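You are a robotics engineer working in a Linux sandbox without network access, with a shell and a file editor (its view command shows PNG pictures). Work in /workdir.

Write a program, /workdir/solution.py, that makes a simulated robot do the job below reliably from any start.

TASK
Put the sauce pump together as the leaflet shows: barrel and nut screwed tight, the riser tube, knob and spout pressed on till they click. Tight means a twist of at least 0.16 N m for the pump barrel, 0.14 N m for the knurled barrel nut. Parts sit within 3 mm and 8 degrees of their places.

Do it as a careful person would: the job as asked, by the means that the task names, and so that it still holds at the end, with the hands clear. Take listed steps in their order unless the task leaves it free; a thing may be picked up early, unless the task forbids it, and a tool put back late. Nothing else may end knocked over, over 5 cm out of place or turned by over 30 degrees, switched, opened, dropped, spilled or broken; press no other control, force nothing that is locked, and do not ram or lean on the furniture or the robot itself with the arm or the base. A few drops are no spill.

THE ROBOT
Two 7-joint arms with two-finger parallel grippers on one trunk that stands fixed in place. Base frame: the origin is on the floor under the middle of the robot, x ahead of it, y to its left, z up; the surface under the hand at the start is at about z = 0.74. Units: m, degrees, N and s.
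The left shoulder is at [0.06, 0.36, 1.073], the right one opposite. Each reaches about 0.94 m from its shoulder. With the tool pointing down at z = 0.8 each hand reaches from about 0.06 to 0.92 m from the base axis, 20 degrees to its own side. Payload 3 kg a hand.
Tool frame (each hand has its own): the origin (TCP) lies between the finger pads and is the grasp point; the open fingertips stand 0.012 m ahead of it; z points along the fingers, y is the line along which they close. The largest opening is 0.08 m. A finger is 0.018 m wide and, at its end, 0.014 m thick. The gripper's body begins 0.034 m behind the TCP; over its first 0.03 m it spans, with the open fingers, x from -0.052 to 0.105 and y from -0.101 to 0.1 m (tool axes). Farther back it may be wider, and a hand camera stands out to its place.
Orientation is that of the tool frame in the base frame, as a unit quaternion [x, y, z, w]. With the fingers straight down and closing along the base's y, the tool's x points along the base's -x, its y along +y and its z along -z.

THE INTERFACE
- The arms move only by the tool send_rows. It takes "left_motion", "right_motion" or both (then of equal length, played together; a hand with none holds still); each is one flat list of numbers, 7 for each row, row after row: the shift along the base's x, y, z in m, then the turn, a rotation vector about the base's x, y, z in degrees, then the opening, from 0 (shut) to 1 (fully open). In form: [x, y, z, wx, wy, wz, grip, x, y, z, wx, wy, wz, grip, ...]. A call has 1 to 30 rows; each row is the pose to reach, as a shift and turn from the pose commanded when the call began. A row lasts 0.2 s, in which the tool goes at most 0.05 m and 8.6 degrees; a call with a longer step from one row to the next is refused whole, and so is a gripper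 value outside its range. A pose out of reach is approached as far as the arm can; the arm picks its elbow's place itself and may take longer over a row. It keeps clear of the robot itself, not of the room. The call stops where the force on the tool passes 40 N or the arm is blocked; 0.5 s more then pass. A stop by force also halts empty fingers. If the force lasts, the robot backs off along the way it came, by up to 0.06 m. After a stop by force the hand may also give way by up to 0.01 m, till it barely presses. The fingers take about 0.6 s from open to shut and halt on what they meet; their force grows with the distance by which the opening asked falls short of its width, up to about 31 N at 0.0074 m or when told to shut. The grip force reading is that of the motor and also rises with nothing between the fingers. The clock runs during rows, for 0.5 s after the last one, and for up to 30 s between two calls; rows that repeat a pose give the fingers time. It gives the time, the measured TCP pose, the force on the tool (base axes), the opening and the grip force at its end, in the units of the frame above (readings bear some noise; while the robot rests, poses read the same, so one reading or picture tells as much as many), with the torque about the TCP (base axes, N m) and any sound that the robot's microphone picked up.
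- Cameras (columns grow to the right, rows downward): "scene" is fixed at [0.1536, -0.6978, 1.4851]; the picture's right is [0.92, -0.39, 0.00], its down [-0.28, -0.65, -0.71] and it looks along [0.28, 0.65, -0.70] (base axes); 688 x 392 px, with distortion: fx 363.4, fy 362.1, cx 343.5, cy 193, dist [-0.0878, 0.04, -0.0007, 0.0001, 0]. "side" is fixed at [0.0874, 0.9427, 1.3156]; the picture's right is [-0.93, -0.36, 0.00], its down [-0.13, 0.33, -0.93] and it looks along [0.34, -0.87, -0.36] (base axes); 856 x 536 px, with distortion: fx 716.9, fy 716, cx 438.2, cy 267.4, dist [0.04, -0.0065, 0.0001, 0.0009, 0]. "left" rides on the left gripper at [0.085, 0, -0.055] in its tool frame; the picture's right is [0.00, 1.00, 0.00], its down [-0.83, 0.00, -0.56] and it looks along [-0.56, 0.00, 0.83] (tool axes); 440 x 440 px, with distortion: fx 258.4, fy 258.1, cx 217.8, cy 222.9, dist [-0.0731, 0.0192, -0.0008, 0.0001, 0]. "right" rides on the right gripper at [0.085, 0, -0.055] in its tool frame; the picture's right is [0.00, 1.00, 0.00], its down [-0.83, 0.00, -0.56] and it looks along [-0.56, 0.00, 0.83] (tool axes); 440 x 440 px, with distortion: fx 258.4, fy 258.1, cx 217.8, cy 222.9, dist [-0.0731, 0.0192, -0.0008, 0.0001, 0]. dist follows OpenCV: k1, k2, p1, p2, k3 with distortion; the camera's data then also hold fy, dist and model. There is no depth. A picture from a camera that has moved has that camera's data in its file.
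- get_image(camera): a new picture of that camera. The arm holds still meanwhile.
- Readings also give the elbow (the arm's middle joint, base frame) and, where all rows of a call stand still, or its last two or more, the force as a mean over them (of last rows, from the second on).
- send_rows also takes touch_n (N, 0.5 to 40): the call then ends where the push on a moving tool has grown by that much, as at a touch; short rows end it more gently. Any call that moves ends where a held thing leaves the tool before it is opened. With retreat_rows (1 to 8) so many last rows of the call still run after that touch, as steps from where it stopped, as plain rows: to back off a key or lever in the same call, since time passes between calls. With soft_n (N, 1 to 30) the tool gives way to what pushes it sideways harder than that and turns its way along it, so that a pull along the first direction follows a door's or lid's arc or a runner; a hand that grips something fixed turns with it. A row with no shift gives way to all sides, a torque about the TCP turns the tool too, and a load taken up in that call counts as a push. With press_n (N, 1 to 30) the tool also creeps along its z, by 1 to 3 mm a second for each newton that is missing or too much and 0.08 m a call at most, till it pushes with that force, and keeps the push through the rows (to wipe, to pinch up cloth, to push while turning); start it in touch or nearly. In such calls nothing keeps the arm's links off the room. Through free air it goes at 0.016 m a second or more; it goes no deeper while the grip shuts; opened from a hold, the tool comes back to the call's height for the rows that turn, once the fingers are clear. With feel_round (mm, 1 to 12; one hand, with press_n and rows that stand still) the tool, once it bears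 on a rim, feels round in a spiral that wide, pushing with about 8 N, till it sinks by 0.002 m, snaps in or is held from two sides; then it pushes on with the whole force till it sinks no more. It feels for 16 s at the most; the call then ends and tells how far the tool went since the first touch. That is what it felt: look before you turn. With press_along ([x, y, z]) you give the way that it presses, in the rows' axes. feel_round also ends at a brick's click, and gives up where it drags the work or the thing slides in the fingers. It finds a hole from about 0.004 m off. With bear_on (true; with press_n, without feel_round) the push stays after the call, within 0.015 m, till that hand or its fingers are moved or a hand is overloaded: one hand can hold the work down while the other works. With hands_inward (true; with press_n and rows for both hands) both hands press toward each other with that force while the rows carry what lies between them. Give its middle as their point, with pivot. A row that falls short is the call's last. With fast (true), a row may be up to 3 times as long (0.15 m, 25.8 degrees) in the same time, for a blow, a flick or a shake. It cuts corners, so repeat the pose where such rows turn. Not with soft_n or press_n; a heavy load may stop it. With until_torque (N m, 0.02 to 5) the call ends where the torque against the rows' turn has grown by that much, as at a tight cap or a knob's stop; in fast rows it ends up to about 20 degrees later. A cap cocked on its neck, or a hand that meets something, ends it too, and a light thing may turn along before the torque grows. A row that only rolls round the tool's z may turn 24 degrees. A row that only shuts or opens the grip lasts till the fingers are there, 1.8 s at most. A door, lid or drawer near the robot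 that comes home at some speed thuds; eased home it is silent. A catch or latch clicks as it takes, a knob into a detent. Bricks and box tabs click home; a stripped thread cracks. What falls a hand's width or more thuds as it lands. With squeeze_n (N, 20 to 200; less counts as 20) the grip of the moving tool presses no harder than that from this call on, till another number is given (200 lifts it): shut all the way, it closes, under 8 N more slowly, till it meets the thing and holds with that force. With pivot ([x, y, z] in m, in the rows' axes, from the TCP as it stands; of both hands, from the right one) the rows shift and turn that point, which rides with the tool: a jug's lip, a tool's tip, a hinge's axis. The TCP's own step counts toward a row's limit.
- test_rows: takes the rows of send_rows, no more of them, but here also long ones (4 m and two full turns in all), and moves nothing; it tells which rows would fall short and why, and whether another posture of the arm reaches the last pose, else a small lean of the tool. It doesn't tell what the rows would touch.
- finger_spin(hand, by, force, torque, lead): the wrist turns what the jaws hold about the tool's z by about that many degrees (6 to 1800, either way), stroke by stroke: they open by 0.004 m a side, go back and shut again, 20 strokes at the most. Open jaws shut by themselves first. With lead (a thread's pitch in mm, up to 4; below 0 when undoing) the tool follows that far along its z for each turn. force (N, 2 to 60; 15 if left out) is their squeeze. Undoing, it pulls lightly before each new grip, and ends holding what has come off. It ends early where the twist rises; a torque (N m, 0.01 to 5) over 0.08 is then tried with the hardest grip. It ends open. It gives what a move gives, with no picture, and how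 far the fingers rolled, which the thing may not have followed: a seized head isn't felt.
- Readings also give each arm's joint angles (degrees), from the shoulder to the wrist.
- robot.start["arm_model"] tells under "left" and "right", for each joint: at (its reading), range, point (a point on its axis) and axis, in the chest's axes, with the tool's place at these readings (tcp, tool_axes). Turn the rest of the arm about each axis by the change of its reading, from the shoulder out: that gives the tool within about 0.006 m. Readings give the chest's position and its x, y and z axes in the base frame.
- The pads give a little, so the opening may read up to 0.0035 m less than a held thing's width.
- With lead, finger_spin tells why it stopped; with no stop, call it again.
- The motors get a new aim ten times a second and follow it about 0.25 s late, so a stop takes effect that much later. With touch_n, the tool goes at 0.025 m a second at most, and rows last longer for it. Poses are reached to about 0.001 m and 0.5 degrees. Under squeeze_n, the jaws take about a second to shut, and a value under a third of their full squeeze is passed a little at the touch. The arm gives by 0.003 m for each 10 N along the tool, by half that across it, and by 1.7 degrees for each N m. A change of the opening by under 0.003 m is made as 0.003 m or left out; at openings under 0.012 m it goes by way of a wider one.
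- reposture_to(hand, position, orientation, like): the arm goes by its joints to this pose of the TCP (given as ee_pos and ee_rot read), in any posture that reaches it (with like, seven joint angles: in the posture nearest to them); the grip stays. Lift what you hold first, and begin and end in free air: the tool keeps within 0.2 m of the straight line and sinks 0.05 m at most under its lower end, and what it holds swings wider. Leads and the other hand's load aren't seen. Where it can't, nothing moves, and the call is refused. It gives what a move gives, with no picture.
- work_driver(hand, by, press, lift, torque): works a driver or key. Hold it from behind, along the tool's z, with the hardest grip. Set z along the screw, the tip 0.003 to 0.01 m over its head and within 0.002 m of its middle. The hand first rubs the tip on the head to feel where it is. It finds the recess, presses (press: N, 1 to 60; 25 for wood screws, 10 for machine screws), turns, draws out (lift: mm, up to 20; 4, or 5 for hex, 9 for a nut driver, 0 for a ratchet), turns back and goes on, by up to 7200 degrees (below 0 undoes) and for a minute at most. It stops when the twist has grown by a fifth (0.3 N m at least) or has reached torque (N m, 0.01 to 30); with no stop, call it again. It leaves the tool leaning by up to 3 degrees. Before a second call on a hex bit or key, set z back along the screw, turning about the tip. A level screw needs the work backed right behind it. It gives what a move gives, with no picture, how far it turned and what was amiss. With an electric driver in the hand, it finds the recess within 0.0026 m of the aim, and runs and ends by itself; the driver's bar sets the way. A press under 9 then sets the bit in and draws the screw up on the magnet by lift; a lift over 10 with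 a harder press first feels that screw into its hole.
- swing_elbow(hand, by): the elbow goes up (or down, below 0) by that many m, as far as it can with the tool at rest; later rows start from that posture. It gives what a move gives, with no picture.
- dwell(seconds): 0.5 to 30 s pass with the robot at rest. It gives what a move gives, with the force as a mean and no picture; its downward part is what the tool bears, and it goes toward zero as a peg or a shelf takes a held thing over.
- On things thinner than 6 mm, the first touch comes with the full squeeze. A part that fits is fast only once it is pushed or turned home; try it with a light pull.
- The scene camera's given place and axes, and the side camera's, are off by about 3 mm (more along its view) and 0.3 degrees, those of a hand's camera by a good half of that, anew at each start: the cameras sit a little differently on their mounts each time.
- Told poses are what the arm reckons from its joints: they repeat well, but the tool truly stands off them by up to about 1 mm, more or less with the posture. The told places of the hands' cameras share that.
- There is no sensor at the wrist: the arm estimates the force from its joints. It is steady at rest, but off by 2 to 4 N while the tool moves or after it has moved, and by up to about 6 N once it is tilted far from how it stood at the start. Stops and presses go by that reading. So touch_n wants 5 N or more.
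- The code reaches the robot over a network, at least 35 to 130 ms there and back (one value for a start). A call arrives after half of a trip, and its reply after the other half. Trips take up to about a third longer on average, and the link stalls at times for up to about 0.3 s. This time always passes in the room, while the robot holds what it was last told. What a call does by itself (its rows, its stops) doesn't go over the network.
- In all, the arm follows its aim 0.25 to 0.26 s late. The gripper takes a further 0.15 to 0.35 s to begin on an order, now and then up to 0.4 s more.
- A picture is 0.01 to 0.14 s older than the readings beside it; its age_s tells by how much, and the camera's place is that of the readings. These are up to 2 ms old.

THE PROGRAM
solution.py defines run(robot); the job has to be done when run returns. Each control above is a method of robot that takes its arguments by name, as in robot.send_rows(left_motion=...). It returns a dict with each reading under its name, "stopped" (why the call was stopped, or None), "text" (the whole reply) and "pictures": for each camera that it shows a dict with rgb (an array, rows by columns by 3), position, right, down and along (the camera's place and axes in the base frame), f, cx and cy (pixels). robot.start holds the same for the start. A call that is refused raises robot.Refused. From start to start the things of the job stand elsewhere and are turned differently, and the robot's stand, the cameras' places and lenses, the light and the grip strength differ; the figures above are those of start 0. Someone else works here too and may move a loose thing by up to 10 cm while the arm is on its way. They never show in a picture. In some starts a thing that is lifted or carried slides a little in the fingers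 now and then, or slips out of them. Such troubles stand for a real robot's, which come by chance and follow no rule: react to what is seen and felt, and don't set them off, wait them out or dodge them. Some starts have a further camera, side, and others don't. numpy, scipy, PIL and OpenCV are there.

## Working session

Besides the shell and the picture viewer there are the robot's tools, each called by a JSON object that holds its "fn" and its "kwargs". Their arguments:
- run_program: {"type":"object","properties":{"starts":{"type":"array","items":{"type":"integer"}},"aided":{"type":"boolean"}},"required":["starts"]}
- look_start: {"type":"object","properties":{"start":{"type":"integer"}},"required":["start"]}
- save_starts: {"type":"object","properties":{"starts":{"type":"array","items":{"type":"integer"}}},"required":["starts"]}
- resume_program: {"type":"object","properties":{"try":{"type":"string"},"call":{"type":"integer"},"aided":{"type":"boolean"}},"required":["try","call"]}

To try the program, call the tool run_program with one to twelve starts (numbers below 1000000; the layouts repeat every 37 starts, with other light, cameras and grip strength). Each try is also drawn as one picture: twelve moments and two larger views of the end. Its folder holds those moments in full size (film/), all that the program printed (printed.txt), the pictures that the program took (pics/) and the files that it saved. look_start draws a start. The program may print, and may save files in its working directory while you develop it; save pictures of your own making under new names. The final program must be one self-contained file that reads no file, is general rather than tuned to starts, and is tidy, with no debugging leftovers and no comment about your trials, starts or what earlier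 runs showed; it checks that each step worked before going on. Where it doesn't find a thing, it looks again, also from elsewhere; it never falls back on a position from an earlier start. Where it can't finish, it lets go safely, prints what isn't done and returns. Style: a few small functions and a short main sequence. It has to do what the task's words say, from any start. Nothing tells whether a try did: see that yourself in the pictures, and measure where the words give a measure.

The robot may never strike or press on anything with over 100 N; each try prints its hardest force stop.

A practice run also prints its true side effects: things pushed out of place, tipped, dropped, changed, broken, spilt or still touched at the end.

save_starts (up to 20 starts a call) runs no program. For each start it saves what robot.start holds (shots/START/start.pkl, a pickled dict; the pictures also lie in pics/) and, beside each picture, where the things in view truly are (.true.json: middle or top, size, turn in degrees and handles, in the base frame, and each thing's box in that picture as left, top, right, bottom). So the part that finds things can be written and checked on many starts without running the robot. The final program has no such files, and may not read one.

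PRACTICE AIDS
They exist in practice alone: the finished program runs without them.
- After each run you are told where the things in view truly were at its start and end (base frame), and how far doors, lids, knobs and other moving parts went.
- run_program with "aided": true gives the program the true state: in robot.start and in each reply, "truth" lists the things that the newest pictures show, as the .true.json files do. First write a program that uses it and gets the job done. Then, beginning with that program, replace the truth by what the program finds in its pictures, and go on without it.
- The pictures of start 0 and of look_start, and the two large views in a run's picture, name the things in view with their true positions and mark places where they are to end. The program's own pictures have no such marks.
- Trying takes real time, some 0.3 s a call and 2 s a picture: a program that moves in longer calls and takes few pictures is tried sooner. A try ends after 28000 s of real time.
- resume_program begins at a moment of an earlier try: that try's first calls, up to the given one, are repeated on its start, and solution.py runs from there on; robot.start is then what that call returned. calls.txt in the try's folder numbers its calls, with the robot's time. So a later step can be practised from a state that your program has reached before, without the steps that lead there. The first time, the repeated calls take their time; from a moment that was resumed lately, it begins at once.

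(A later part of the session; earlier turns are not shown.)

```bash
cd /workdir && cat src/00_head.py src/10_solids.py src/20_parts.py
```

```text
"""Assembles the sauce pump in the order of its leaflet.

Every part has a solid model. The hand cameras find a part by fitting the model's
edges to their pictures; the same models serve to choose grasps that touch nothing else.
Poses are 4 x 4 matrices in the base frame, in metres.
"""
import collections
import copy
import functools
import heapq
import itertools

import cv2
import numpy as np
from scipy.spatial import cKDTree
from scipy.spatial.transform import Rotation

MM = 0.001
TABLE_Z = 0.74
HANDS = ("left", "right")
RANDOM = np.random.default_rng(0)


class Trouble(Exception):
    """A step could not be done."""


# ---------------------------------------------------------------- poses

def shift(x=0.0, y=0.0, z=0.0):
    pose = np.eye(4)
    pose[:3, 3] = x, y, z
    return pose


def turn(x=0.0, y=0.0, z=0.0):
    """The turn by a rotation vector in degrees."""
    pose = np.eye(4)
    pose[:3, :3] = cv2.Rodrigues(np.radians([x, y, z]))[0]
    return pose


def pose_from(position, axes):
    return shift(*position) @ turn(*Rotation.from_matrix(np.transpose(axes)).as_rotvec(degrees=True))


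def inverse(pose):
    return np.linalg.inv(pose)


def carry(pose, points):
    return np.asarray(points) @ pose[:3, :3].T + pose[:3, 3]


def rotation_vector(pose):
    return Rotation.from_matrix(pose[:3, :3]).as_rotvec(degrees=True)


def unit(v):
    return v / (np.linalg.norm(v, axis=-1, keepdims=True) + 1e-12)


def apart(a, b):
    """The distance between two poses."""
    return np.linalg.norm(a[:3, 3] - b[:3, 3])


def turn_between(a, b):
    """The angle between two poses."""
    return np.degrees(np.arccos(np.clip((a[:3, :3] * b[:3, :3]).sum() / 2 - 0.5, -1, 1)))


def angle(a, b):
    return np.degrees(np.arctan2(np.linalg.norm(np.cross(a, b)), np.dot(a, b)))


def swing(a, b):
    """The shortest turn that takes direction a to direction b."""
    axis = np.cross(a, b)
    if np.linalg.norm(axis) < 1e-9:
        axis = np.cross(a, [0.6, 0.8, 0.01])
    return turn(*unit(axis) * angle(a, b))


def about(point, motion):
    """The motion, taken about the point instead of the origin."""
    return shift(*point) @ motion @ shift(*-np.asarray(point))


def spun(pose, frame, angles):
    """The pose, turned by each of the angles about the z axis of a frame in it."""
    return [pose @ frame @ turn(z=degrees) @ inverse(frame) for degrees in angles]


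def heading(pose):
    return np.degrees(np.arctan2(pose[1, 0], pose[0, 0]))


def wrapped(degrees):
    return (degrees + 180) % 360 - 180


def lines(*corners, step=0.045):
    """Poses a row apart that lead in straight lines from the first corner through the others, and come to rest at each."""
    poses = []
    for start, end in zip(corners, corners[1:]):
        count = int(np.ceil(max(apart(start, end) / step, turn_between(start, end) / 7.5) - 1e-4))
        way, spin = (end - start)[:3, 3], rotation_vector(end @ inverse(start))
        poses += [shift(*way * share) @ about(start[:3, 3], turn(*spin * share)) @ start for share in np.linspace(0, 1, count + 1)[1:]] + [end] * (count > 0)
    return poses


UP = np.array([0.0, 0.0, 1.0])
DOWN = turn(y=180)


# ---------------------------------------------------------------- solids
# An edge is a row of point, tangent and bulge. A crease has no bulge; the flank of something
# round lies on its axis and is seen that far to the side of it.

def circle(radius, z, centre=(0, 0), spacing=2 * MM):
    a = np.linspace(0, 2 * np.pi, max(10, int(2 * np.pi * radius / spacing)), endpoint=False)
    c, s = np.cos(a), np.sin(a)
    return np.c_[centre[0] + radius * c, centre[1] + radius * s, z + 0 * a, -s, c, 0 * a, 0 * a]


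def segment(a, b, spacing=2 * MM):
    a, b = np.asarray(a, float), np.asarray(b, float)
    count = max(1, int(np.linalg.norm(b - a) / spacing))
    share = (np.arange(count)[:, None] + 0.5) / count
    return np.c_[a + share * (b - a), np.tile(unit(b - a), (count, 1)), np.zeros(count)]


def flanks(axis, radius):
    """The two edges of something round about that axis."""
    return np.vstack([np.c_[axis[:, :6], np.broadcast_to(side * radius, len(axis))] for side in (1, -1)])


def carry_edges(pose, edges):
    return np.c_[carry(pose, edges[:, :3]), edges[:, 3:6] @ pose[:3, :3].T, edges[:, 6]]


def within_planes(start, way, low, high):
    """The stretch of each ray that lies between two planes."""
    way = np.where(abs(way) < 1e-9, 1e-9, way)
    a, b = (low - start) / way, (high - start) / way
    return np.minimum(a, b), np.maximum(a, b)


def within_cylinder(start, way, radius):
    """The stretch of each ray that lies in an upright, endless cylinder."""
    a = (way ** 2).sum(1) + 1e-12
    middle = -(start * way).sum(1) / a
    half = np.sqrt(np.maximum(middle ** 2 - ((start ** 2).sum(1) - radius ** 2) / a, 0))
    return middle - half, middle + half


class Solid:
    """A box or cylinder with upright holes, in its own frame. Subclasses take millimetres."""
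    frame, holes, radius, edges = np.eye(4), (), None, np.zeros((0, 7))

    def at(self, x=0, y=0, z=0, turned=np.eye(4)):
        self.frame = shift(x * MM, y * MM, z * MM) @ turned
        return self

    def moved(self, pose):
        twin = copy.copy(self)
        twin.frame = pose @ self.frame
        return twin

    def hides(self, start, way, reach):
        """Which rays pass through the material."""
        inset = 0.25 * MM
        near, far = within_planes(start, way, self.low + inset, self.high - inset)
        near, far = np.maximum(near.max(1), 0), np.minimum(far.min(1), reach)
        if self.radius:
            enter, leave = within_cylinder(start[:, :2], way[:, :2], self.radius - inset)
            near, far = np.maximum(near, enter), np.minimum(far, leave)
        length = far - near
        for x, y, r in self.holes:
            enter, leave = within_cylinder(start[:, :2] - (x, y), way[:, :2], r + inset)
            length = length - np.maximum(np.minimum(far, leave) - np.maximum(near, enter), 0)
        return length > 1e-5

    def distance(self, points):
        """Distance from the material, below zero inside it."""
        gap = np.maximum(self.low - points, points - self.high)
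        if self.radius:
            gap = np.c_[np.hypot(points[:, 0], points[:, 1]) - self.high[0], gap[:, 2]]
        for x, y, r in self.holes:
            gap[:, 0] = np.maximum(gap[:, 0], r - np.hypot(points[:, 0] - x, points[:, 1] - y))
        return np.linalg.norm(np.maximum(gap, 0), axis=1) + np.minimum(gap.max(1), 0)

    def outline(self, eye, up):
        """The edges where that eye sees them, but for flanks that face the ground and merge with it."""
        points, tangents, bulge = self.edges[:, :3], self.edges[:, 3:6], self.edges[:, 6:]
        aside = np.cross(tangents, eye - points)
        ratio = np.clip(bulge / (np.linalg.norm(aside, axis=1, keepdims=True) + 1e-9), -1, 1)
        aside = unit(aside)
        out = bulge * (aside * np.sqrt(1 - ratio ** 2) + ratio * np.cross(aside, tangents))
        return np.c_[points + out, tangents, 0 * bulge][(abs(ratio[:, 0]) < 1) & (out @ up > -0.15 * abs(bulge[:, 0]) - 0.9 * MM)]

    def skin(self, spacing):
        """Points all over the surface."""
        axes = [np.linspace(a, b, int(np.ceil((b - a) / spacing)) + 1) for a, b in zip(self.low, self.high)]
        grid = np.stack(np.meshgrid(*axes), -1).reshape(-1, 3)
        points = grid[((grid == self.low) | (grid == self.high)).any(1)]
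        if self.radius:
            points[:, :2] /= np.maximum(np.hypot(*points[:, :2].T) / self.high[0], 1)[:, None]
        return carry(self.frame, points[Solid.distance(self, points) < 0.1 * MM])


class Box(Solid):
    def __init__(self, low, high, holes=(), corner=0, spacing=2, drawn=True):
        self.low, self.high, self.holes = np.array(low) * MM, np.array(high) * MM, np.array(holes) * MM
        self.corners = np.array(list(itertools.product(*zip(self.low, self.high))))
        edges = [circle(r, z, (x, y)) for x, y, r in self.holes for z in (self.low[2], self.high[2])]
        for axis, i, j in itertools.product(range(2 if corner else 3), range(2), range(2)) if drawn else ():
            a, b = (np.where(np.roll([end, i, j], axis), self.high, self.low) for end in (0, 1))
            edges.append(segment(a + np.eye(3)[axis] * corner * MM, b - np.eye(3)[axis] * corner * MM, spacing * MM))
        self.edges = np.vstack([self.edges, *edges])


class Tube(Solid):
    """A cylinder or cone from z0 to z1; rims tells which of its ends show as edges."""

    def __init__(self, radius, z0, z1, bore=0, top=None, rims=(0, 1)):
        radii, ends = np.array([radius, top or radius]) * MM, np.array([z0, z1]) * MM
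        self.radius, self.holes = radii.min(), [(0, 0, bore * MM)] if bore else ()
        self.low, self.high = np.r_[-radii.max(), -radii.max(), ends[0]], np.r_[radii.max(), radii.max(), ends[1]]
        self.corners = np.vstack([circle(r, z)[:, :3] for r, z in zip(radii, ends)])
        axis = segment(UP * ends[0], UP * ends[1])
        sides = [] if top else [flanks(axis, self.radius)]
        self.edges = np.vstack(sides + [circle(r, ends[i]) for i in rims for r in (radii[i], bore * MM) if r])


def pipe(a, b, radius, rims=()):
    """A rod between two points."""
    way = np.subtract(b, a)
    return Tube(radius, 0, np.linalg.norm(way), rims=rims).at(*a, swing(UP, way))


class Ball(Tube):
    """A mirror ball. Its rim mirrors the ground; what shows is the mirrored room, like a smaller ball a little higher up."""

    def __init__(self, radius):
        super().__init__(radius, 0, 2 * radius)
        self.edges = circle(self.radius, 1.3 * self.radius)
        self.edges[:, :2], self.edges[:, 6] = 0, 0.77 * self.radius

    def hides(self, start, way, reach):
        return np.zeros(len(start), bool)

    def distance(self, points):
        return np.linalg.norm(points - UP * self.radius, axis=1) - self.radius

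    def outline(self, eye, up):
        centre = self.edges[0, :3]
        return carry_edges(shift(*centre) @ swing(UP, eye - centre), circle(self.edges[0, 6], 0, spacing=MM))


class Coil(Tube):
    def __init__(self, radius, wire, height, turns):
        super().__init__(radius, 0, height, radius - 2 * wire)
        a, middle = np.linspace(0, 2 * np.pi * turns, 20 * turns), (radius - wire) * MM
        path = np.c_[middle * np.cos(a), middle * np.sin(a), np.linspace(wire, height - wire, len(a)) * MM]
        windings = [np.c_[path, unit(np.gradient(path, axis=0)), 0 * a], circle(middle, path[0, 2]), circle(middle, path[-1, 2])]
        self.edges = flanks(np.vstack(windings), wire * MM)

    def hides(self, start, way, reach):
        return np.zeros(len(start), bool)


class Drawing(Box):
    """A box that is known by the lines on it rather than by its own edges."""

    def __init__(self, low, high, lines, spacing):
        super().__init__(low, high, drawn=False)
        self.edges = np.vstack([segment(np.array(a) * MM, np.array(b) * MM, spacing * MM) for a, b in lines])


def hidden(points, eye, bodies):
    """Which points the bodies, as (solids, pose) pairs, hide from the eye."""
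    reach = np.linalg.norm(eye - points, axis=1)
    way, covered = (eye - points) / reach[:, None], np.zeros(len(points), bool)
    for solids, pose in bodies:
        for solid in solids:
            back = inverse(pose @ solid.frame)
            covered |= solid.hides(carry(back, points), way @ back[:3, :3].T, reach)
    return covered


def gaps(points, bodies):
    """How far each point is from the nearest of the bodies."""
    nearest = np.ones(len(points))
    for solids, pose in bodies:
        for solid in solids:
            local = carry(inverse(pose @ solid.frame), points)
            near = ((local > solid.low - 0.03) & (local < solid.high + 0.03)).all(1)
            if near.any():
                nearest[near] = np.minimum(nearest[near], solid.distance(local[near]))
    return np.minimum(nearest, 0.03)


def least_gaps(points, poses, bodies):
    """For each pose of the points, how near the nearest of them is to the bodies."""
    poses = np.reshape(poses, (-1, 4, 4))
    carried = (poses[:, :3, :3] @ points.T + poses[:, :3, 3:]).transpose(0, 2, 1)
    return gaps(carried.reshape(-1, 3), bodies).reshape(carried.shape[:2]).min(1)


def outline_of(solids, pose, eye):
    frames = [pose @ solid.frame for solid in solids]
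    return np.vstack([carry_edges(frame, solid.outline(carry(inverse(frame), eye), frame[2, :3])) for solid, frame in zip(solids, frames)])


def skin_of(solids, spacing):
    return np.vstack([solid.skin(spacing) for solid in solids])


def sparse(points, count):
    """So many of the points, as far from each other as can be."""
    chosen, distance = [], np.linalg.norm(points - points.mean(0), axis=1)
    for _ in range(count):
        chosen.append(points[distance.argmax()])
        distance = np.minimum(distance if len(chosen) > 1 else 1, np.linalg.norm(points - chosen[-1], axis=1))
    return np.array(chosen)


def corners_of(solids):
    return np.vstack([carry(solid.frame, solid.corners) for solid in solids])


def middle_of(solids):
    corners = corners_of(solids)
    return (corners.min(0) + corners.max(0)) / 2


def top_of(solids, pose):
    return carry(pose, corners_of(solids))[:, 2].max()


# ---------------------------------------------------------------- the things, in millimetres, each from the middle of its foot
# The table and the wall at its end are given from the middle of the lid board.

SOCKET_GAP = 66.3
SLAB = ((-155, -110, 0), (155, 110, 12.5))
LEAFLET_GRID = ([((0, y, 14.5), (0, y, 275.5)) for y in range(-200, 201, 80)]
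                + [((0, -200, z), (0, 200, z)) for z in (6, 14.5, 101.5, 188.5, 275.5)])
SHAPES = {
    "table": [Box((-225, -430, -100), (600, 1200, 0), drawn=False)],
    "wall": [Box((-1000, -1430, 0), (1000, -430, 1000), drawn=False)],
    "barrel board": [Box(*SLAB, spacing=4), Tube(7.7, 13, 21, 4.8, rims=(1,)).at(-115, 0), Tube(7.7, 13, 21, 4.8, rims=(1,)).at(-115, -70),
                     Tube(18.4, 13, 20.5, rims=(1,)).at(-110, 68), Tube(15.3, 20.5, 24, rims=(1,)).at(-110, 68),
                     Tube(10.9, 13, 27, rims=(1,)).at(-19.5, -50), Tube(15.2, 13, 27, rims=(1,)).at(100, 60),
                     Tube(15.8, 13, 35, 11.6, rims=(1,)).at(100, -50)],
    "lid board": [Box(*SLAB, spacing=4), Tube(5, 13, 21, rims=(1,)).at(-85, -75), Tube(5.5, 13, 24, rims=(1,)).at(0, -75),
                  Box((60, -63, 13), (140, -57, 25)), Box((60, 56, 13), (140, 62, 25))],
    "leaflet": [Drawing((0, -210, 0), (60, 210, 308), LEAFLET_GRID, 6).at(turned=turn(y=30))],
    "print": [Box((0, -210, 22), (1, 210, 308), drawn=False).at(turned=turn(y=30))],
    "block": [Box((-50, -99.2, 0), (50, 50.8, 5.5), corner=12), Box((-8.8, -49, 5.5), (8.8, -26, 23.3)),
              Tube(26.8, 5.5, 28.5, 12.7), Tube(26.8, 28.5, 48, 22.1, rims=(1,)),
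              Tube(17, 5.5, 27.5, 9.8).at(y=-SOCKET_GAP), Tube(17, 27.5, 48, 12.7, rims=(1,)).at(y=-SOCKET_GAP)],
    "large ball": [Ball(11)],
    "small ball": [Ball(8)],
    "seal": [Tube(20.2, 0, 5.6, 17.3)],
    "barrel": [Tube(19.9, 0, 70, 16.8, rims=(0,)), Tube(25.9, 70, 73, 16.8), Tube(20, 73, 89, 16.8)],
    "riser": [Tube(10.9, 0, 76), Tube(15.9, 76, 79.5), Tube(10.9, 79.5, 125), Tube(6.8, 125, 137, 4.7)],
    "lid": [Box((-48.2, -104.2, 0), (48.2, 45.8, 2.5), [(0, 0, 20.8), (0, -SOCKET_GAP, 11.8)]),
            Box((-50.7, -104.2, 0), (-48.2, 45.8, 13.7)), Box((48.2, -104.2, 0), (50.7, 45.8, 13.7))],
    "spring": [Coil(16, 1.2, 55, 7)],
    "plunger": [Tube(16.4, 0, 12.3), Tube(6.9, 12.3, 96), Tube(3.9, 96, 107.5)],
    "nut": [Tube(25.2, 0, 14, 20.4, rims=(0,)), Tube(25.2, 14, 18, 7.8, rims=(1,))],
    "yellow collar": [Tube(14.9, 0, 12, 7.5)],
    "green collar": [Tube(14.9, 0, 12, 7.5)],
    "knob": [Tube(18.9, 0, 18), Tube(18.9, 18, 24, top=13, rims=(1,))],
    "spout": [Tube(11.9, 0, 24, 7.8, rims=(0,)), Tube(11.9, 24, 28, top=8), pipe((-11, 0, 20.1), (-73, 0, 28.8), 5.6),
              pipe((-73, 0, 28.8), (-84, 0, 21.7), 5.6), pipe((-84, 0, 21.7), (-84.5, 0, 6.7), 5.6, rims=(1,))],
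}
SPOUT_PIPE = shift(-11 * MM, 0, 20.1 * MM) @ turn(y=-82)
BOARDS = {"barrel board": ("block", "seal", "barrel", "plunger", "spring", "riser", "large ball", "small ball"),
          "lid board": ("yellow collar", "green collar", "lid", "knob", "nut", "spout")}
FIXTURES = ("table", "wall", "leaflet", *BOARDS)
BALLS = ("large ball", "small ball")
LONG = ("barrel", "riser", "spring", "plunger")
ALIKE_AT_BOTH_ENDS = ("seal", "spring", "yellow collar", "green collar")
LEVELS = (0, 13, 22)
COLOURS = {"seal": "red", "knob": "black", "yellow collar": "yellow", "green collar": "green"}
ROLLS = collections.defaultdict(lambda: (0, 0, 30, 55, 90, 180), {
    "block": (0,), "large ball": (0,), "small ball": (0,), "lid": (0, 0, 10, -10), "spout": range(0, 360, 30),
    **dict.fromkeys(LONG, (0, 82, 90, 98))})

# In the leaflet's order: where each part ends in the block's frame, what it goes onto, and how low the tool may follow it.
Place = collections.namedtuple("Place", "y z mate lowest", defaults=(0,))
PLACES = {
    "large ball": Place(0, 6, "block", 62),
    "small ball": Place(-SOCKET_GAP, 12, "block", 62),
    "seal": Place(0, 30, "block", 49),
    "barrel": Place(0, 36, "block"),
    "riser": Place(-SOCKET_GAP, 30, "block"),
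    "lid": Place(0, 110, "riser"),
    "spring": Place(0, 30, "barrel", 142),
    "plunger": Place(0, 85, "barrel"),
    "nut": Place(0, 114, "plunger", 163),
    "yellow collar": Place(0, 132, "plunger", 163),
    "green collar": Place(0, 144, "plunger", 171),
    "knob": Place(0, 183, "plunger"),
    "spout": Place(-SOCKET_GAP, 155, "riser"),
}
SCREWED, PRESSED, KEYED = ("barrel", "nut"), ("riser", "knob", "spout"), ("lid", "spout")
SUNK = (*BALLS, "seal", "spring")
THREAD_LENGTH, THREAD_PITCH, STROKE_STEP = 6 * MM, 2 * MM, 6
TIGHT = 0.18  # N m
TRIES = 8

OPEN = 0.08
ARM_GIVE = 1.7  # degrees for each N m
CAMERA = shift(0.085, 0, -0.055) @ turn(y=-34.24) @ turn(z=90)
PAD_LINES = [((9.3, 1, 9.13), (9.3, 12.3, 9.13)), ((9.3, 2, -5.72), (9.3, 7.5, -5.72)), ((9.3, 9.12, -4.7), (9.17, 9.12, 7.9)),
             ((9.3, 14, -4.7), (9.12, 14, 7.9)), ((-8.1, 1.5, -5.79), (-8.1, 7, -5.79)), ((-7, 8.2, -5.72), (8.3, 8.2, -5.72))]
PAD_EDGES = [Drawing((0, 0, 0), (0, 0, 0), [[(x, side * (40 + y), z) for x, y, z in line] for line in PAD_LINES for side in (1, -1)], 1)]
PALM = [Box((-21, -102, -66), (21, 102, -34)), Box((-31, -102, -100), (31, 102, -66)), Box((-52, -17, -83), (-21, 17, -43)),
        Box((68, -15, -88), (108, 15, -48)), Box((21, -15, -100), (90, 15, -75)), Tube(45, -260, -100), Box((-25, 0, -150), (25, 90, -110))]


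def fingers(width, extra=0):
    """The fingers in the tool frame at that opening, grown by extra millimetres."""
    inner = width / MM / 2
    steps = ((9, 0, 14, -6, 12), (10.5, 3, 19, -18, -6), (10.5, 7, 26, -34, -18))
    return [Box((-x - extra, inner + near - extra, z0 - extra), (x + extra, inner + far + extra, z1 + extra), drawn=False).at(turned=turn(z=side))
            for x, near, far, z0, z1 in steps for side in (0, 180)]
```

```bash
cd /workdir && cat src/30_vision.py src/35_search.py
```

```text
# ---------------------------------------------------------------- seeing

FINE = (2, 2, 1.5, 1, 1, 0.7)
COARSE = (8, 6, 4, 3, 2, 1.5, 1, 1, 0.7)


def edge_points(image):
    """Sub-pixel places, normals and strengths of a colour picture's edges."""
    smooth = cv2.GaussianBlur(np.sqrt(image + 20) * 22, (0, 0), 0.8)
    gx, gy = (cv2.Scharr(smooth, cv2.CV_32F, dx, 1 - dx) / 32 for dx in (1, 0))
    a, b = (gx * gx - gy * gy).mean(2), 2 * (gx * gy).mean(2)
    strength, direction = np.sqrt(np.hypot(a, b)), np.arctan2(b, a) / 2
    nx, ny = np.cos(direction), np.sin(direction)
    v, u = np.indices(strength.shape, np.float32)
    ahead, behind = (cv2.remap(strength, u + s * nx, v + s * ny, cv2.INTER_CUBIC) for s in (1, -1))
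    floor = max(1.2, 3 * np.percentile(strength, 35))
    peak = (strength > floor) & (strength >= ahead) & (strength > behind)
    offset = (ahead - behind)[peak] / (2 * (2 * strength - ahead - behind)[peak])
    normals = np.c_[nx[peak], ny[peak]]
    return np.c_[u[peak], v[peak]] + offset[:, None] * normals, normals, np.minimum(strength[peak] / (2 * floor), 1)


def doubled(normals):
    """Directions with twice the angle, so that opposite ones are alike."""
    return np.stack([normals[..., 0] ** 2 - normals[..., 1] ** 2, 2 * normals[..., 0] * normals[..., 1]], -1)


class Picture:
    """An undistorted picture with its edges and the camera's pose; blockers are bodies in its way."""
    TWIST = 3.0

    def __init__(self, data, pose, blockers=()):
        self.pose, self.blockers = pose, list(blockers)
        self.focal, self.centre = data["f"], np.array([data["cx"], data["cy"]])
        lens = np.array([[data["f"], 0, data["cx"]], [0, data.get("fy", data["f"]), data["cy"]], [0, 0, 1]])
        ideal = np.array([[data["f"], 0, data["cx"]], [0, data["f"], data["cy"]], [0, 0, 1]])
        self.size = np.array(data["rgb"].shape[1::-1])
        maps = cv2.initUndistortRectifyMap(lens, np.array(data.get("dist", np.zeros(5)), float), None, ideal, tuple(self.size), cv2.CV_32FC1)
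        self.image = cv2.remap(data["rgb"].astype(np.float32), *maps, cv2.INTER_CUBIC, borderMode=cv2.BORDER_REPLICATE).clip(0, 255)
        self.points, self.normals, self.strengths = edge_points(self.image)
        self.tree = cKDTree(np.c_[self.points, self.TWIST * doubled(self.normals)])

    def project(self, points):
        local = carry(inverse(self.pose), points)
        return self.focal * local[..., :2] / np.maximum(local[..., 2:], 1e-3) + self.centre

    def shows(self, pixels, margin=3):
        return ((pixels > margin) & (pixels < self.size - 1 - margin)).all(-1)

    def sample(self, layer, points):
        """What a layer over the picture holds where the points are seen, and which of them are in the picture."""
        pixels = self.project(points)
        u, v = np.clip(pixels.round(), 0, self.size - 1).astype(int).T
        return layer[v, u], self.shows(pixels)

    def draw(self, edges):
        """Pixels and picture normals of edges."""
        pixels = self.project(edges[:, :3])
        along = unit(self.project(edges[:, :3] + 1e-4 * edges[:, 3:6]) - pixels)
        return pixels, along[:, ::-1] * (1, -1)

    def edges_of(self, solids, pose, others=()):
        """The edges of a body that this picture should show."""
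        eye = self.pose[:3, 3]
        edges = outline_of(solids, pose, eye)
        edges = edges[self.shows(self.project(edges[:, :3]))]
        return edges[~hidden(edges[:, :3], eye, [(solids, pose), *self.blockers, *others])]

    def cover(self, bodies):
        """The pixels that bodies take up."""
        mask = np.zeros(self.size[::-1], np.uint8)
        for solids, pose in bodies:
            for solid in solids:
                points = carry(pose, solid.skin(10 * MM))
                pixels = self.project(points[carry(inverse(self.pose), points)[:, 2] > 0.02])
                if len(pixels) > 2:
                    cv2.fillConvexPoly(mask, cv2.convexHull(pixels.round().astype(np.int32)), 1)
        return mask

    def colour(self, name):
        """The pixels of that colour, with the bright, pale parts of the picture taken as white."""
        image = cv2.GaussianBlur(self.image, (0, 0), 1) + 4
        pale = image[image[..., 2] < 1.15 * image[..., 0]]
        r, g, b = cv2.split(image / np.median(pale[pale.sum(1) >= np.percentile(pale.sum(1), 65)], 0))
        return {"blue": (b > 1.18 * g) & (b > 1.3 * r), "red": (r > 1.2 * g) & (b > 0.85 * g), "yellow": (b < 0.78 * g) & (r > 0.9 * g) & (g > 0.45),
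                "green": (r < 0.85 * g) & (b < g), "black": (b < 1.3 * r) & (r < 1.15 * g) & (r + g + b < 1.6)}[name]

    def match(self, edges, reach):
        """For each model edge: its normal, how far along it the nearest like edge lies, and a weight."""
        pixels, normals = self.draw(edges)
        _, nearest = self.tree.query(np.c_[pixels, self.TWIST * doubled(normals)])
        offset = self.points[nearest] - pixels
        across = (offset * normals).sum(1)
        aside = np.maximum(np.sqrt(np.maximum((offset ** 2).sum(1) - across ** 2, 0)) - 1, 0)
        skew = 1 - (self.normals[nearest] * normals).sum(1) ** 2
        weight = self.strengths[nearest] * np.exp(-(across ** 2 + aside ** 2) / (2 * reach ** 2) - skew / 0.1)
        return normals, across, weight

    def points_along(self, edges):
        """The indices of the picture's edge points that run along these edges."""
        pixels, normals = self.draw(edges)
        reach = 1.5 + 3 * MM * self.focal / np.linalg.norm(edges[:, :3] - self.pose[:3, 3], axis=1)
        near = self.tree.query_ball_point(np.c_[pixels, self.TWIST * doubled(normals)], reach)
        return [index for normal, indices in zip(normals, near) for index in indices if abs(self.normals[index] @ normal) > 0.97]

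    def slopes(self, points, normals):
        """Pixels along the normal for each metre that a point moves."""
        local = carry(inverse(self.pose), points)
        depth = local[:, 2:]
        return self.focal / depth * np.c_[normals, -(normals * local[:, :2]).sum(1, keepdims=True) / depth] @ self.pose[:3, :3].T


def nudge(step):
    return shift(*step[:3]) @ turn(*np.degrees(step[3:]))


def leeway(sideways, up, tilt, spin):
    """How far a pose may be off, from millimetres and degrees."""
    return np.r_[np.array([sideways, sideways, up]) * MM, np.radians([tilt, tilt, spin])]


def fit(solids, guess, pictures, slack, others=(), reaches=FINE, pivot=None):
    """Moves a model till its edges lie on those of the pictures; gives the pose and the share of edges that do.
    The slack is that of the model's middle, or else of the pivot, a frame in the model, along the pivot's axes."""
    pivot = shift(*carry(guess, middle_of(solids))) if pivot is None else guess @ pivot
    axes = np.kron(np.eye(2), pivot[:3, :3])
    prior, pose, total = axes @ np.diag(slack ** -2) @ axes.T, guess, np.zeros(6)
    for index, reach in enumerate(reaches):
        if index % 3 == 0:
            own = [carry_edges(inverse(pose), picture.edges_of(solids, pose, others)) for picture in pictures]
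        stiffness, pull, middle = prior, -prior @ total, pivot[:3, 3] + total[:3]
        for picture, edges in zip(pictures, own):
            edges = carry_edges(pose, edges)
            normals, across, weight = picture.match(edges, reach)
            slope = picture.slopes(edges[:, :3], normals)
            rows = np.c_[slope, np.cross(edges[:, :3] - middle, slope)]
            stiffness, pull = stiffness + 0.3 * (rows.T * weight) @ rows, pull + 0.3 * (rows.T * weight) @ across
        step = np.linalg.solve(stiffness, pull)
        pose, total = about(middle, nudge(step)) @ pose, total + step
    return pose, agreement(solids, pose, pictures, others)


def best_fit(solids, guesses, *arguments, favour=1.0, **options):
    """The best of the fits from several guesses; the share of the first one counts so many times."""
    fits = [fit(solids, guess, *arguments, **options) for guess in guesses]
    return max(fits, key=lambda found: found[1] * (favour if found is fits[0] else 1), default=(None, 0))


def agreement(solids, pose, pictures, others=()):
    weights = [picture.match(picture.edges_of(solids, pose, others), 0.8)[2] for picture in pictures]
    return sum(map(sum, weights)) / (sum(map(len, weights)) + 10)


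# ---------------------------------------------------------------- searching

def in_batches(function, poses):
    return np.concatenate([function(batch) for batch in np.array_split(poses, len(poses) // 1000 + 1)])


class Clues:
    """The edges of a picture that no known body accounts for, as a map of their distance for each direction."""
    DIRECTIONS, UNSEEN, STEPS_PER_PIXEL = 12, 0.08, 16

    def __init__(self, picture, parts, fixtures, colour=None):
        self.picture, self.fixtures, self.chances = picture, fixtures, {}
        self.unseen = grow(picture.cover(picture.blockers + parts), 2)
        self.unseen[[0, -1]] = self.unseen[:, [0, -1]] = True
        wanted = ~self.unseen & (grow(picture.colour(colour), 3) if colour else grow(~picture.colour("blue"), 2))
        u, v = np.clip(picture.points.round(), 0, picture.size - 1).astype(int).T
        keep = wanted[v, u] & (picture.strengths > 0.6)
        for solids, pose in fixtures * (not colour):
            keep[picture.points_along(picture.edges_of(solids[:1], pose))] = False
        direction = np.arctan2(picture.normals[:, 1], picture.normals[:, 0]) / np.pi * self.DIRECTIONS
        gaps_by_direction = []
        for index in range(self.DIRECTIONS):
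            alike = keep & (abs((direction - index + self.DIRECTIONS / 2) % self.DIRECTIONS - self.DIRECTIONS / 2) < 1.1)
            blank = np.ones(wanted.shape, np.uint8)
            blank[v[alike], u[alike]] = 0
            gaps_by_direction.append(cv2.distanceTransform(blank, cv2.DIST_L2, 3).clip(0, 1000))
        self.nearest = np.where(self.unseen, -1, np.min(gaps_by_direction, 0))
        self.gaps = np.array([np.where(self.unseen, 255, gap * self.STEPS_PER_PIXEL).clip(0, 255).astype(np.uint8) for gap in gaps_by_direction])

    def vote(self, places, radius):
        """For each place: whether an edge shows within the radius of it, and whether it is in view at all."""
        eye = self.picture.pose[:3, 3]
        gap, shown = self.picture.sample(self.nearest, places)
        shown &= (gap >= 0) & ~hidden(places, eye, [(solids[:1], pose) for solids, pose in self.fixtures])
        return shown & (gap < 4 + radius * self.picture.focal / np.linalg.norm(places - eye, axis=1)), shown

    def rate(self, edges, poses, reach):
        """For each pose, how much nearer its edges lie to like ones of the picture than chance would have it."""
        nearness = np.exp(-(np.arange(256) / self.STEPS_PER_PIXEL / reach) ** 2 / 2)
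        if reach not in self.chances:
            self.chances[reach] = np.where(self.unseen, -self.UNSEEN, 0.8 * cv2.blur(sum(nearness[gap] for gap in self.gaps) / self.DIRECTIONS, (9, 9)))
        picture, edges = self.picture, edges.astype(np.float32)
        local = (inverse(picture.pose) @ poses).astype(np.float32)
        x, y, z = (local[:, i, :3] @ edges[:, :3].T + local[:, i, 3:] for i in range(3))
        tx, ty, tz = (local[:, i, :3] @ edges[:, 3:6].T for i in range(3))
        z = np.maximum(z, np.float32(0.01))
        normal = np.arctan2(x * tz - tx * z, ty * z - y * tz)
        scale = np.float32(picture.focal) / z
        u, v = (np.clip(scale * (a + edges[:, 6] * b) + np.float32(c + 0.5), 0, int(n - 1)).astype(np.int32)
                for a, b, c, n in zip((x, y), (np.cos(normal), np.sin(normal)), picture.centre, picture.size))
        direction = (normal * np.float32(self.DIRECTIONS / np.pi) + np.float32(self.DIRECTIONS + 0.5)).astype(np.int32) % self.DIRECTIONS
        return (nearness[self.gaps[direction, v, u]] - self.chances[reach][v, u]).mean(1)


def rating(clues, edges, poses, reach):
    return in_batches(lambda batch: sum(clue.rate(edges, batch, reach) for clue in clues), poses) / len(clues)


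def grow(mask, pixels):
    return cv2.dilate(mask.astype(np.uint8), cv2.getStructuringElement(cv2.MORPH_ELLIPSE, (2 * pixels + 1,) * 2)) > 0


def grid_round(centre, span, step):
    steps = np.arange(-span, span, step)
    return np.stack(np.meshgrid(centre[0] + steps, centre[1] + steps, TABLE_Z), -1).reshape(-1, 3)


def poses_at(places, turns):
    """Poses from places and rotation vectors in radians."""
    poses = np.tile(np.eye(4), (len(places), 1, 1))
    poses[:, :3, :3], poses[:, :3, 3] = Rotation.from_rotvec(turns).as_matrix(), places
    return poses


def resting_poses(solids, rolls, clues, centre, span, count):
    """Random poses in which a thing may rest round the centre, at places where the pictures show something."""
    corners, middle, grid = corners_of(solids), middle_of(solids), grid_round(centre, span, min(4 * MM, span / 20))
    poses, places_by_height, count = [np.zeros((0, 4, 4))], {}, count // len(rolls) // len(LEVELS)
    for roll, level in itertools.product(rolls, LEVELS):
        resting = turn(x=roll) @ shift(*-middle)
        height = level * MM - carry(resting, corners)[:, 2].min()
        key = round(height / (6 * MM))
        if key not in places_by_height:
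            votes, views = sum(np.array(clue.vote(grid + UP * height, np.ptp(corners, axis=0).min() / 2), int) for clue in clues)
            places_by_height[key] = grid[(votes >= 2) & (votes > 0.7 * views)]
        if len(places_by_height[key]):
            places = RANDOM.choice(places_by_height[key], count) + UP * height
            poses.append(poses_at(places, np.outer(RANDOM.uniform(0, 2 * np.pi, count), UP)) @ resting)
    return np.concatenate(poses)


def best_of(poses, scores, middle, count):
    """The best poses, with only a few of them alike."""
    order = np.argsort(-scores)[:50 * count]
    cells = np.c_[(poses[order, :2, :3] @ middle + poses[order, :2, 3]) / (20 * MM), 0.7 * poses[order, :3, 2]].round().astype(int)
    taken, chosen = collections.Counter(), []
    for index, cell in zip(order, map(tuple, cells)):
        taken[cell] += 1
        if taken[cell] <= max(1, count // 25):
            chosen.append(index)
    return poses[chosen[:count]]


def unrest(skin, poses, supports, allowance):
    """For each pose, a cost for floating above its supports or sinking into them by more than so many millimetres."""
    return 0.03 * np.maximum(abs(in_batches(lambda batch: least_gaps(skin, batch, supports), poses)) / MM - allowance, 0)


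def some_of(rows, count):
    return rows[np.linspace(0, len(rows) - 1, count).astype(int)]


def varied(poses, middle, slack, count):
    """So many random variations of each pose."""
    poses = np.repeat(poses @ shift(*middle), count, 0)
    steps = RANDOM.normal(0, slack, (len(poses), 6))
    poses[:, :3, :3] = Rotation.from_rotvec(steps[:, 3:]).as_matrix() @ poses[:, :3, :3]
    poses[:, :3, 3] += steps[:, :3]
    return poses @ shift(*-middle)


def sketch_of(solids):
    """The edges of a thing as seen from anywhere: flanks, which always show, count double."""
    edges = np.vstack([carry_edges(solid.frame, solid.edges) for solid in solids])
    return np.repeat(edges, 1 + (edges[:, 6] != 0), 0)


def breed(solids, poses, clues, slack, supports=()):
    """The likeliest few poses of a thing: the given ones are rated, and the better ones varied again and again."""
    middle, edges = middle_of(solids), sketch_of(solids)
    skin = sparse(skin_of(solids, 3 * MM), 100)
    for reach, points, keep, spread in ((4, 24, 2000, 1), (3, 40, 800, 0.8), (3, 60, 400, 0.7), (2, 90, 200, 0.5), (1.5, 120, 100, 0.3), (1.5, 150, 6, 0)):
        scores = rating(clues, some_of(edges, points), poses, reach)
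        if supports and len(poses):
            better = np.argsort(-scores)[:max(4 * keep, 1000)]
            poses, scores = poses[better], scores[better] - unrest(skin, poses[better], supports, reach)
        poses = best_of(poses, scores, middle, keep)
        if spread and len(poses):
            poses = np.concatenate([poses, varied(poses, middle, spread * slack, 9)])
    return poses


def blue_slabs(pictures):
    """Poses of the blue boards, from left to right."""
    grid = grid_round((0.6, 0), 0.7, 4 * MM) + UP * SLAB[1][2] * MM
    votes = sum(np.logical_and(*picture.sample(picture.colour("blue") & ~grow(picture.cover(picture.blockers), 2), grid)) * 1 for picture in pictures)
    side = round(np.sqrt(len(grid)))
    count, labels, stats, _ = cv2.connectedComponentsWithStats(cv2.morphologyEx((votes > 0).astype(np.uint8).reshape(side, side), cv2.MORPH_OPEN, np.ones((3, 3))))
    slabs = []
    for label in 1 + np.argsort(-stats[1:, cv2.CC_STAT_AREA])[:2]:
        (x, y), (length, width), spin = cv2.minAreaRect(grid[labels.ravel() == label, :2].astype(np.float32))
        if min(length, width) > 0.15:
            slabs.append(shift(x, y, TABLE_Z) @ turn(z=(spin + (90 if length > width else 180)) % 180 - 90))
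    return sorted(slabs, key=lambda pose: -pose[1, 3])
```

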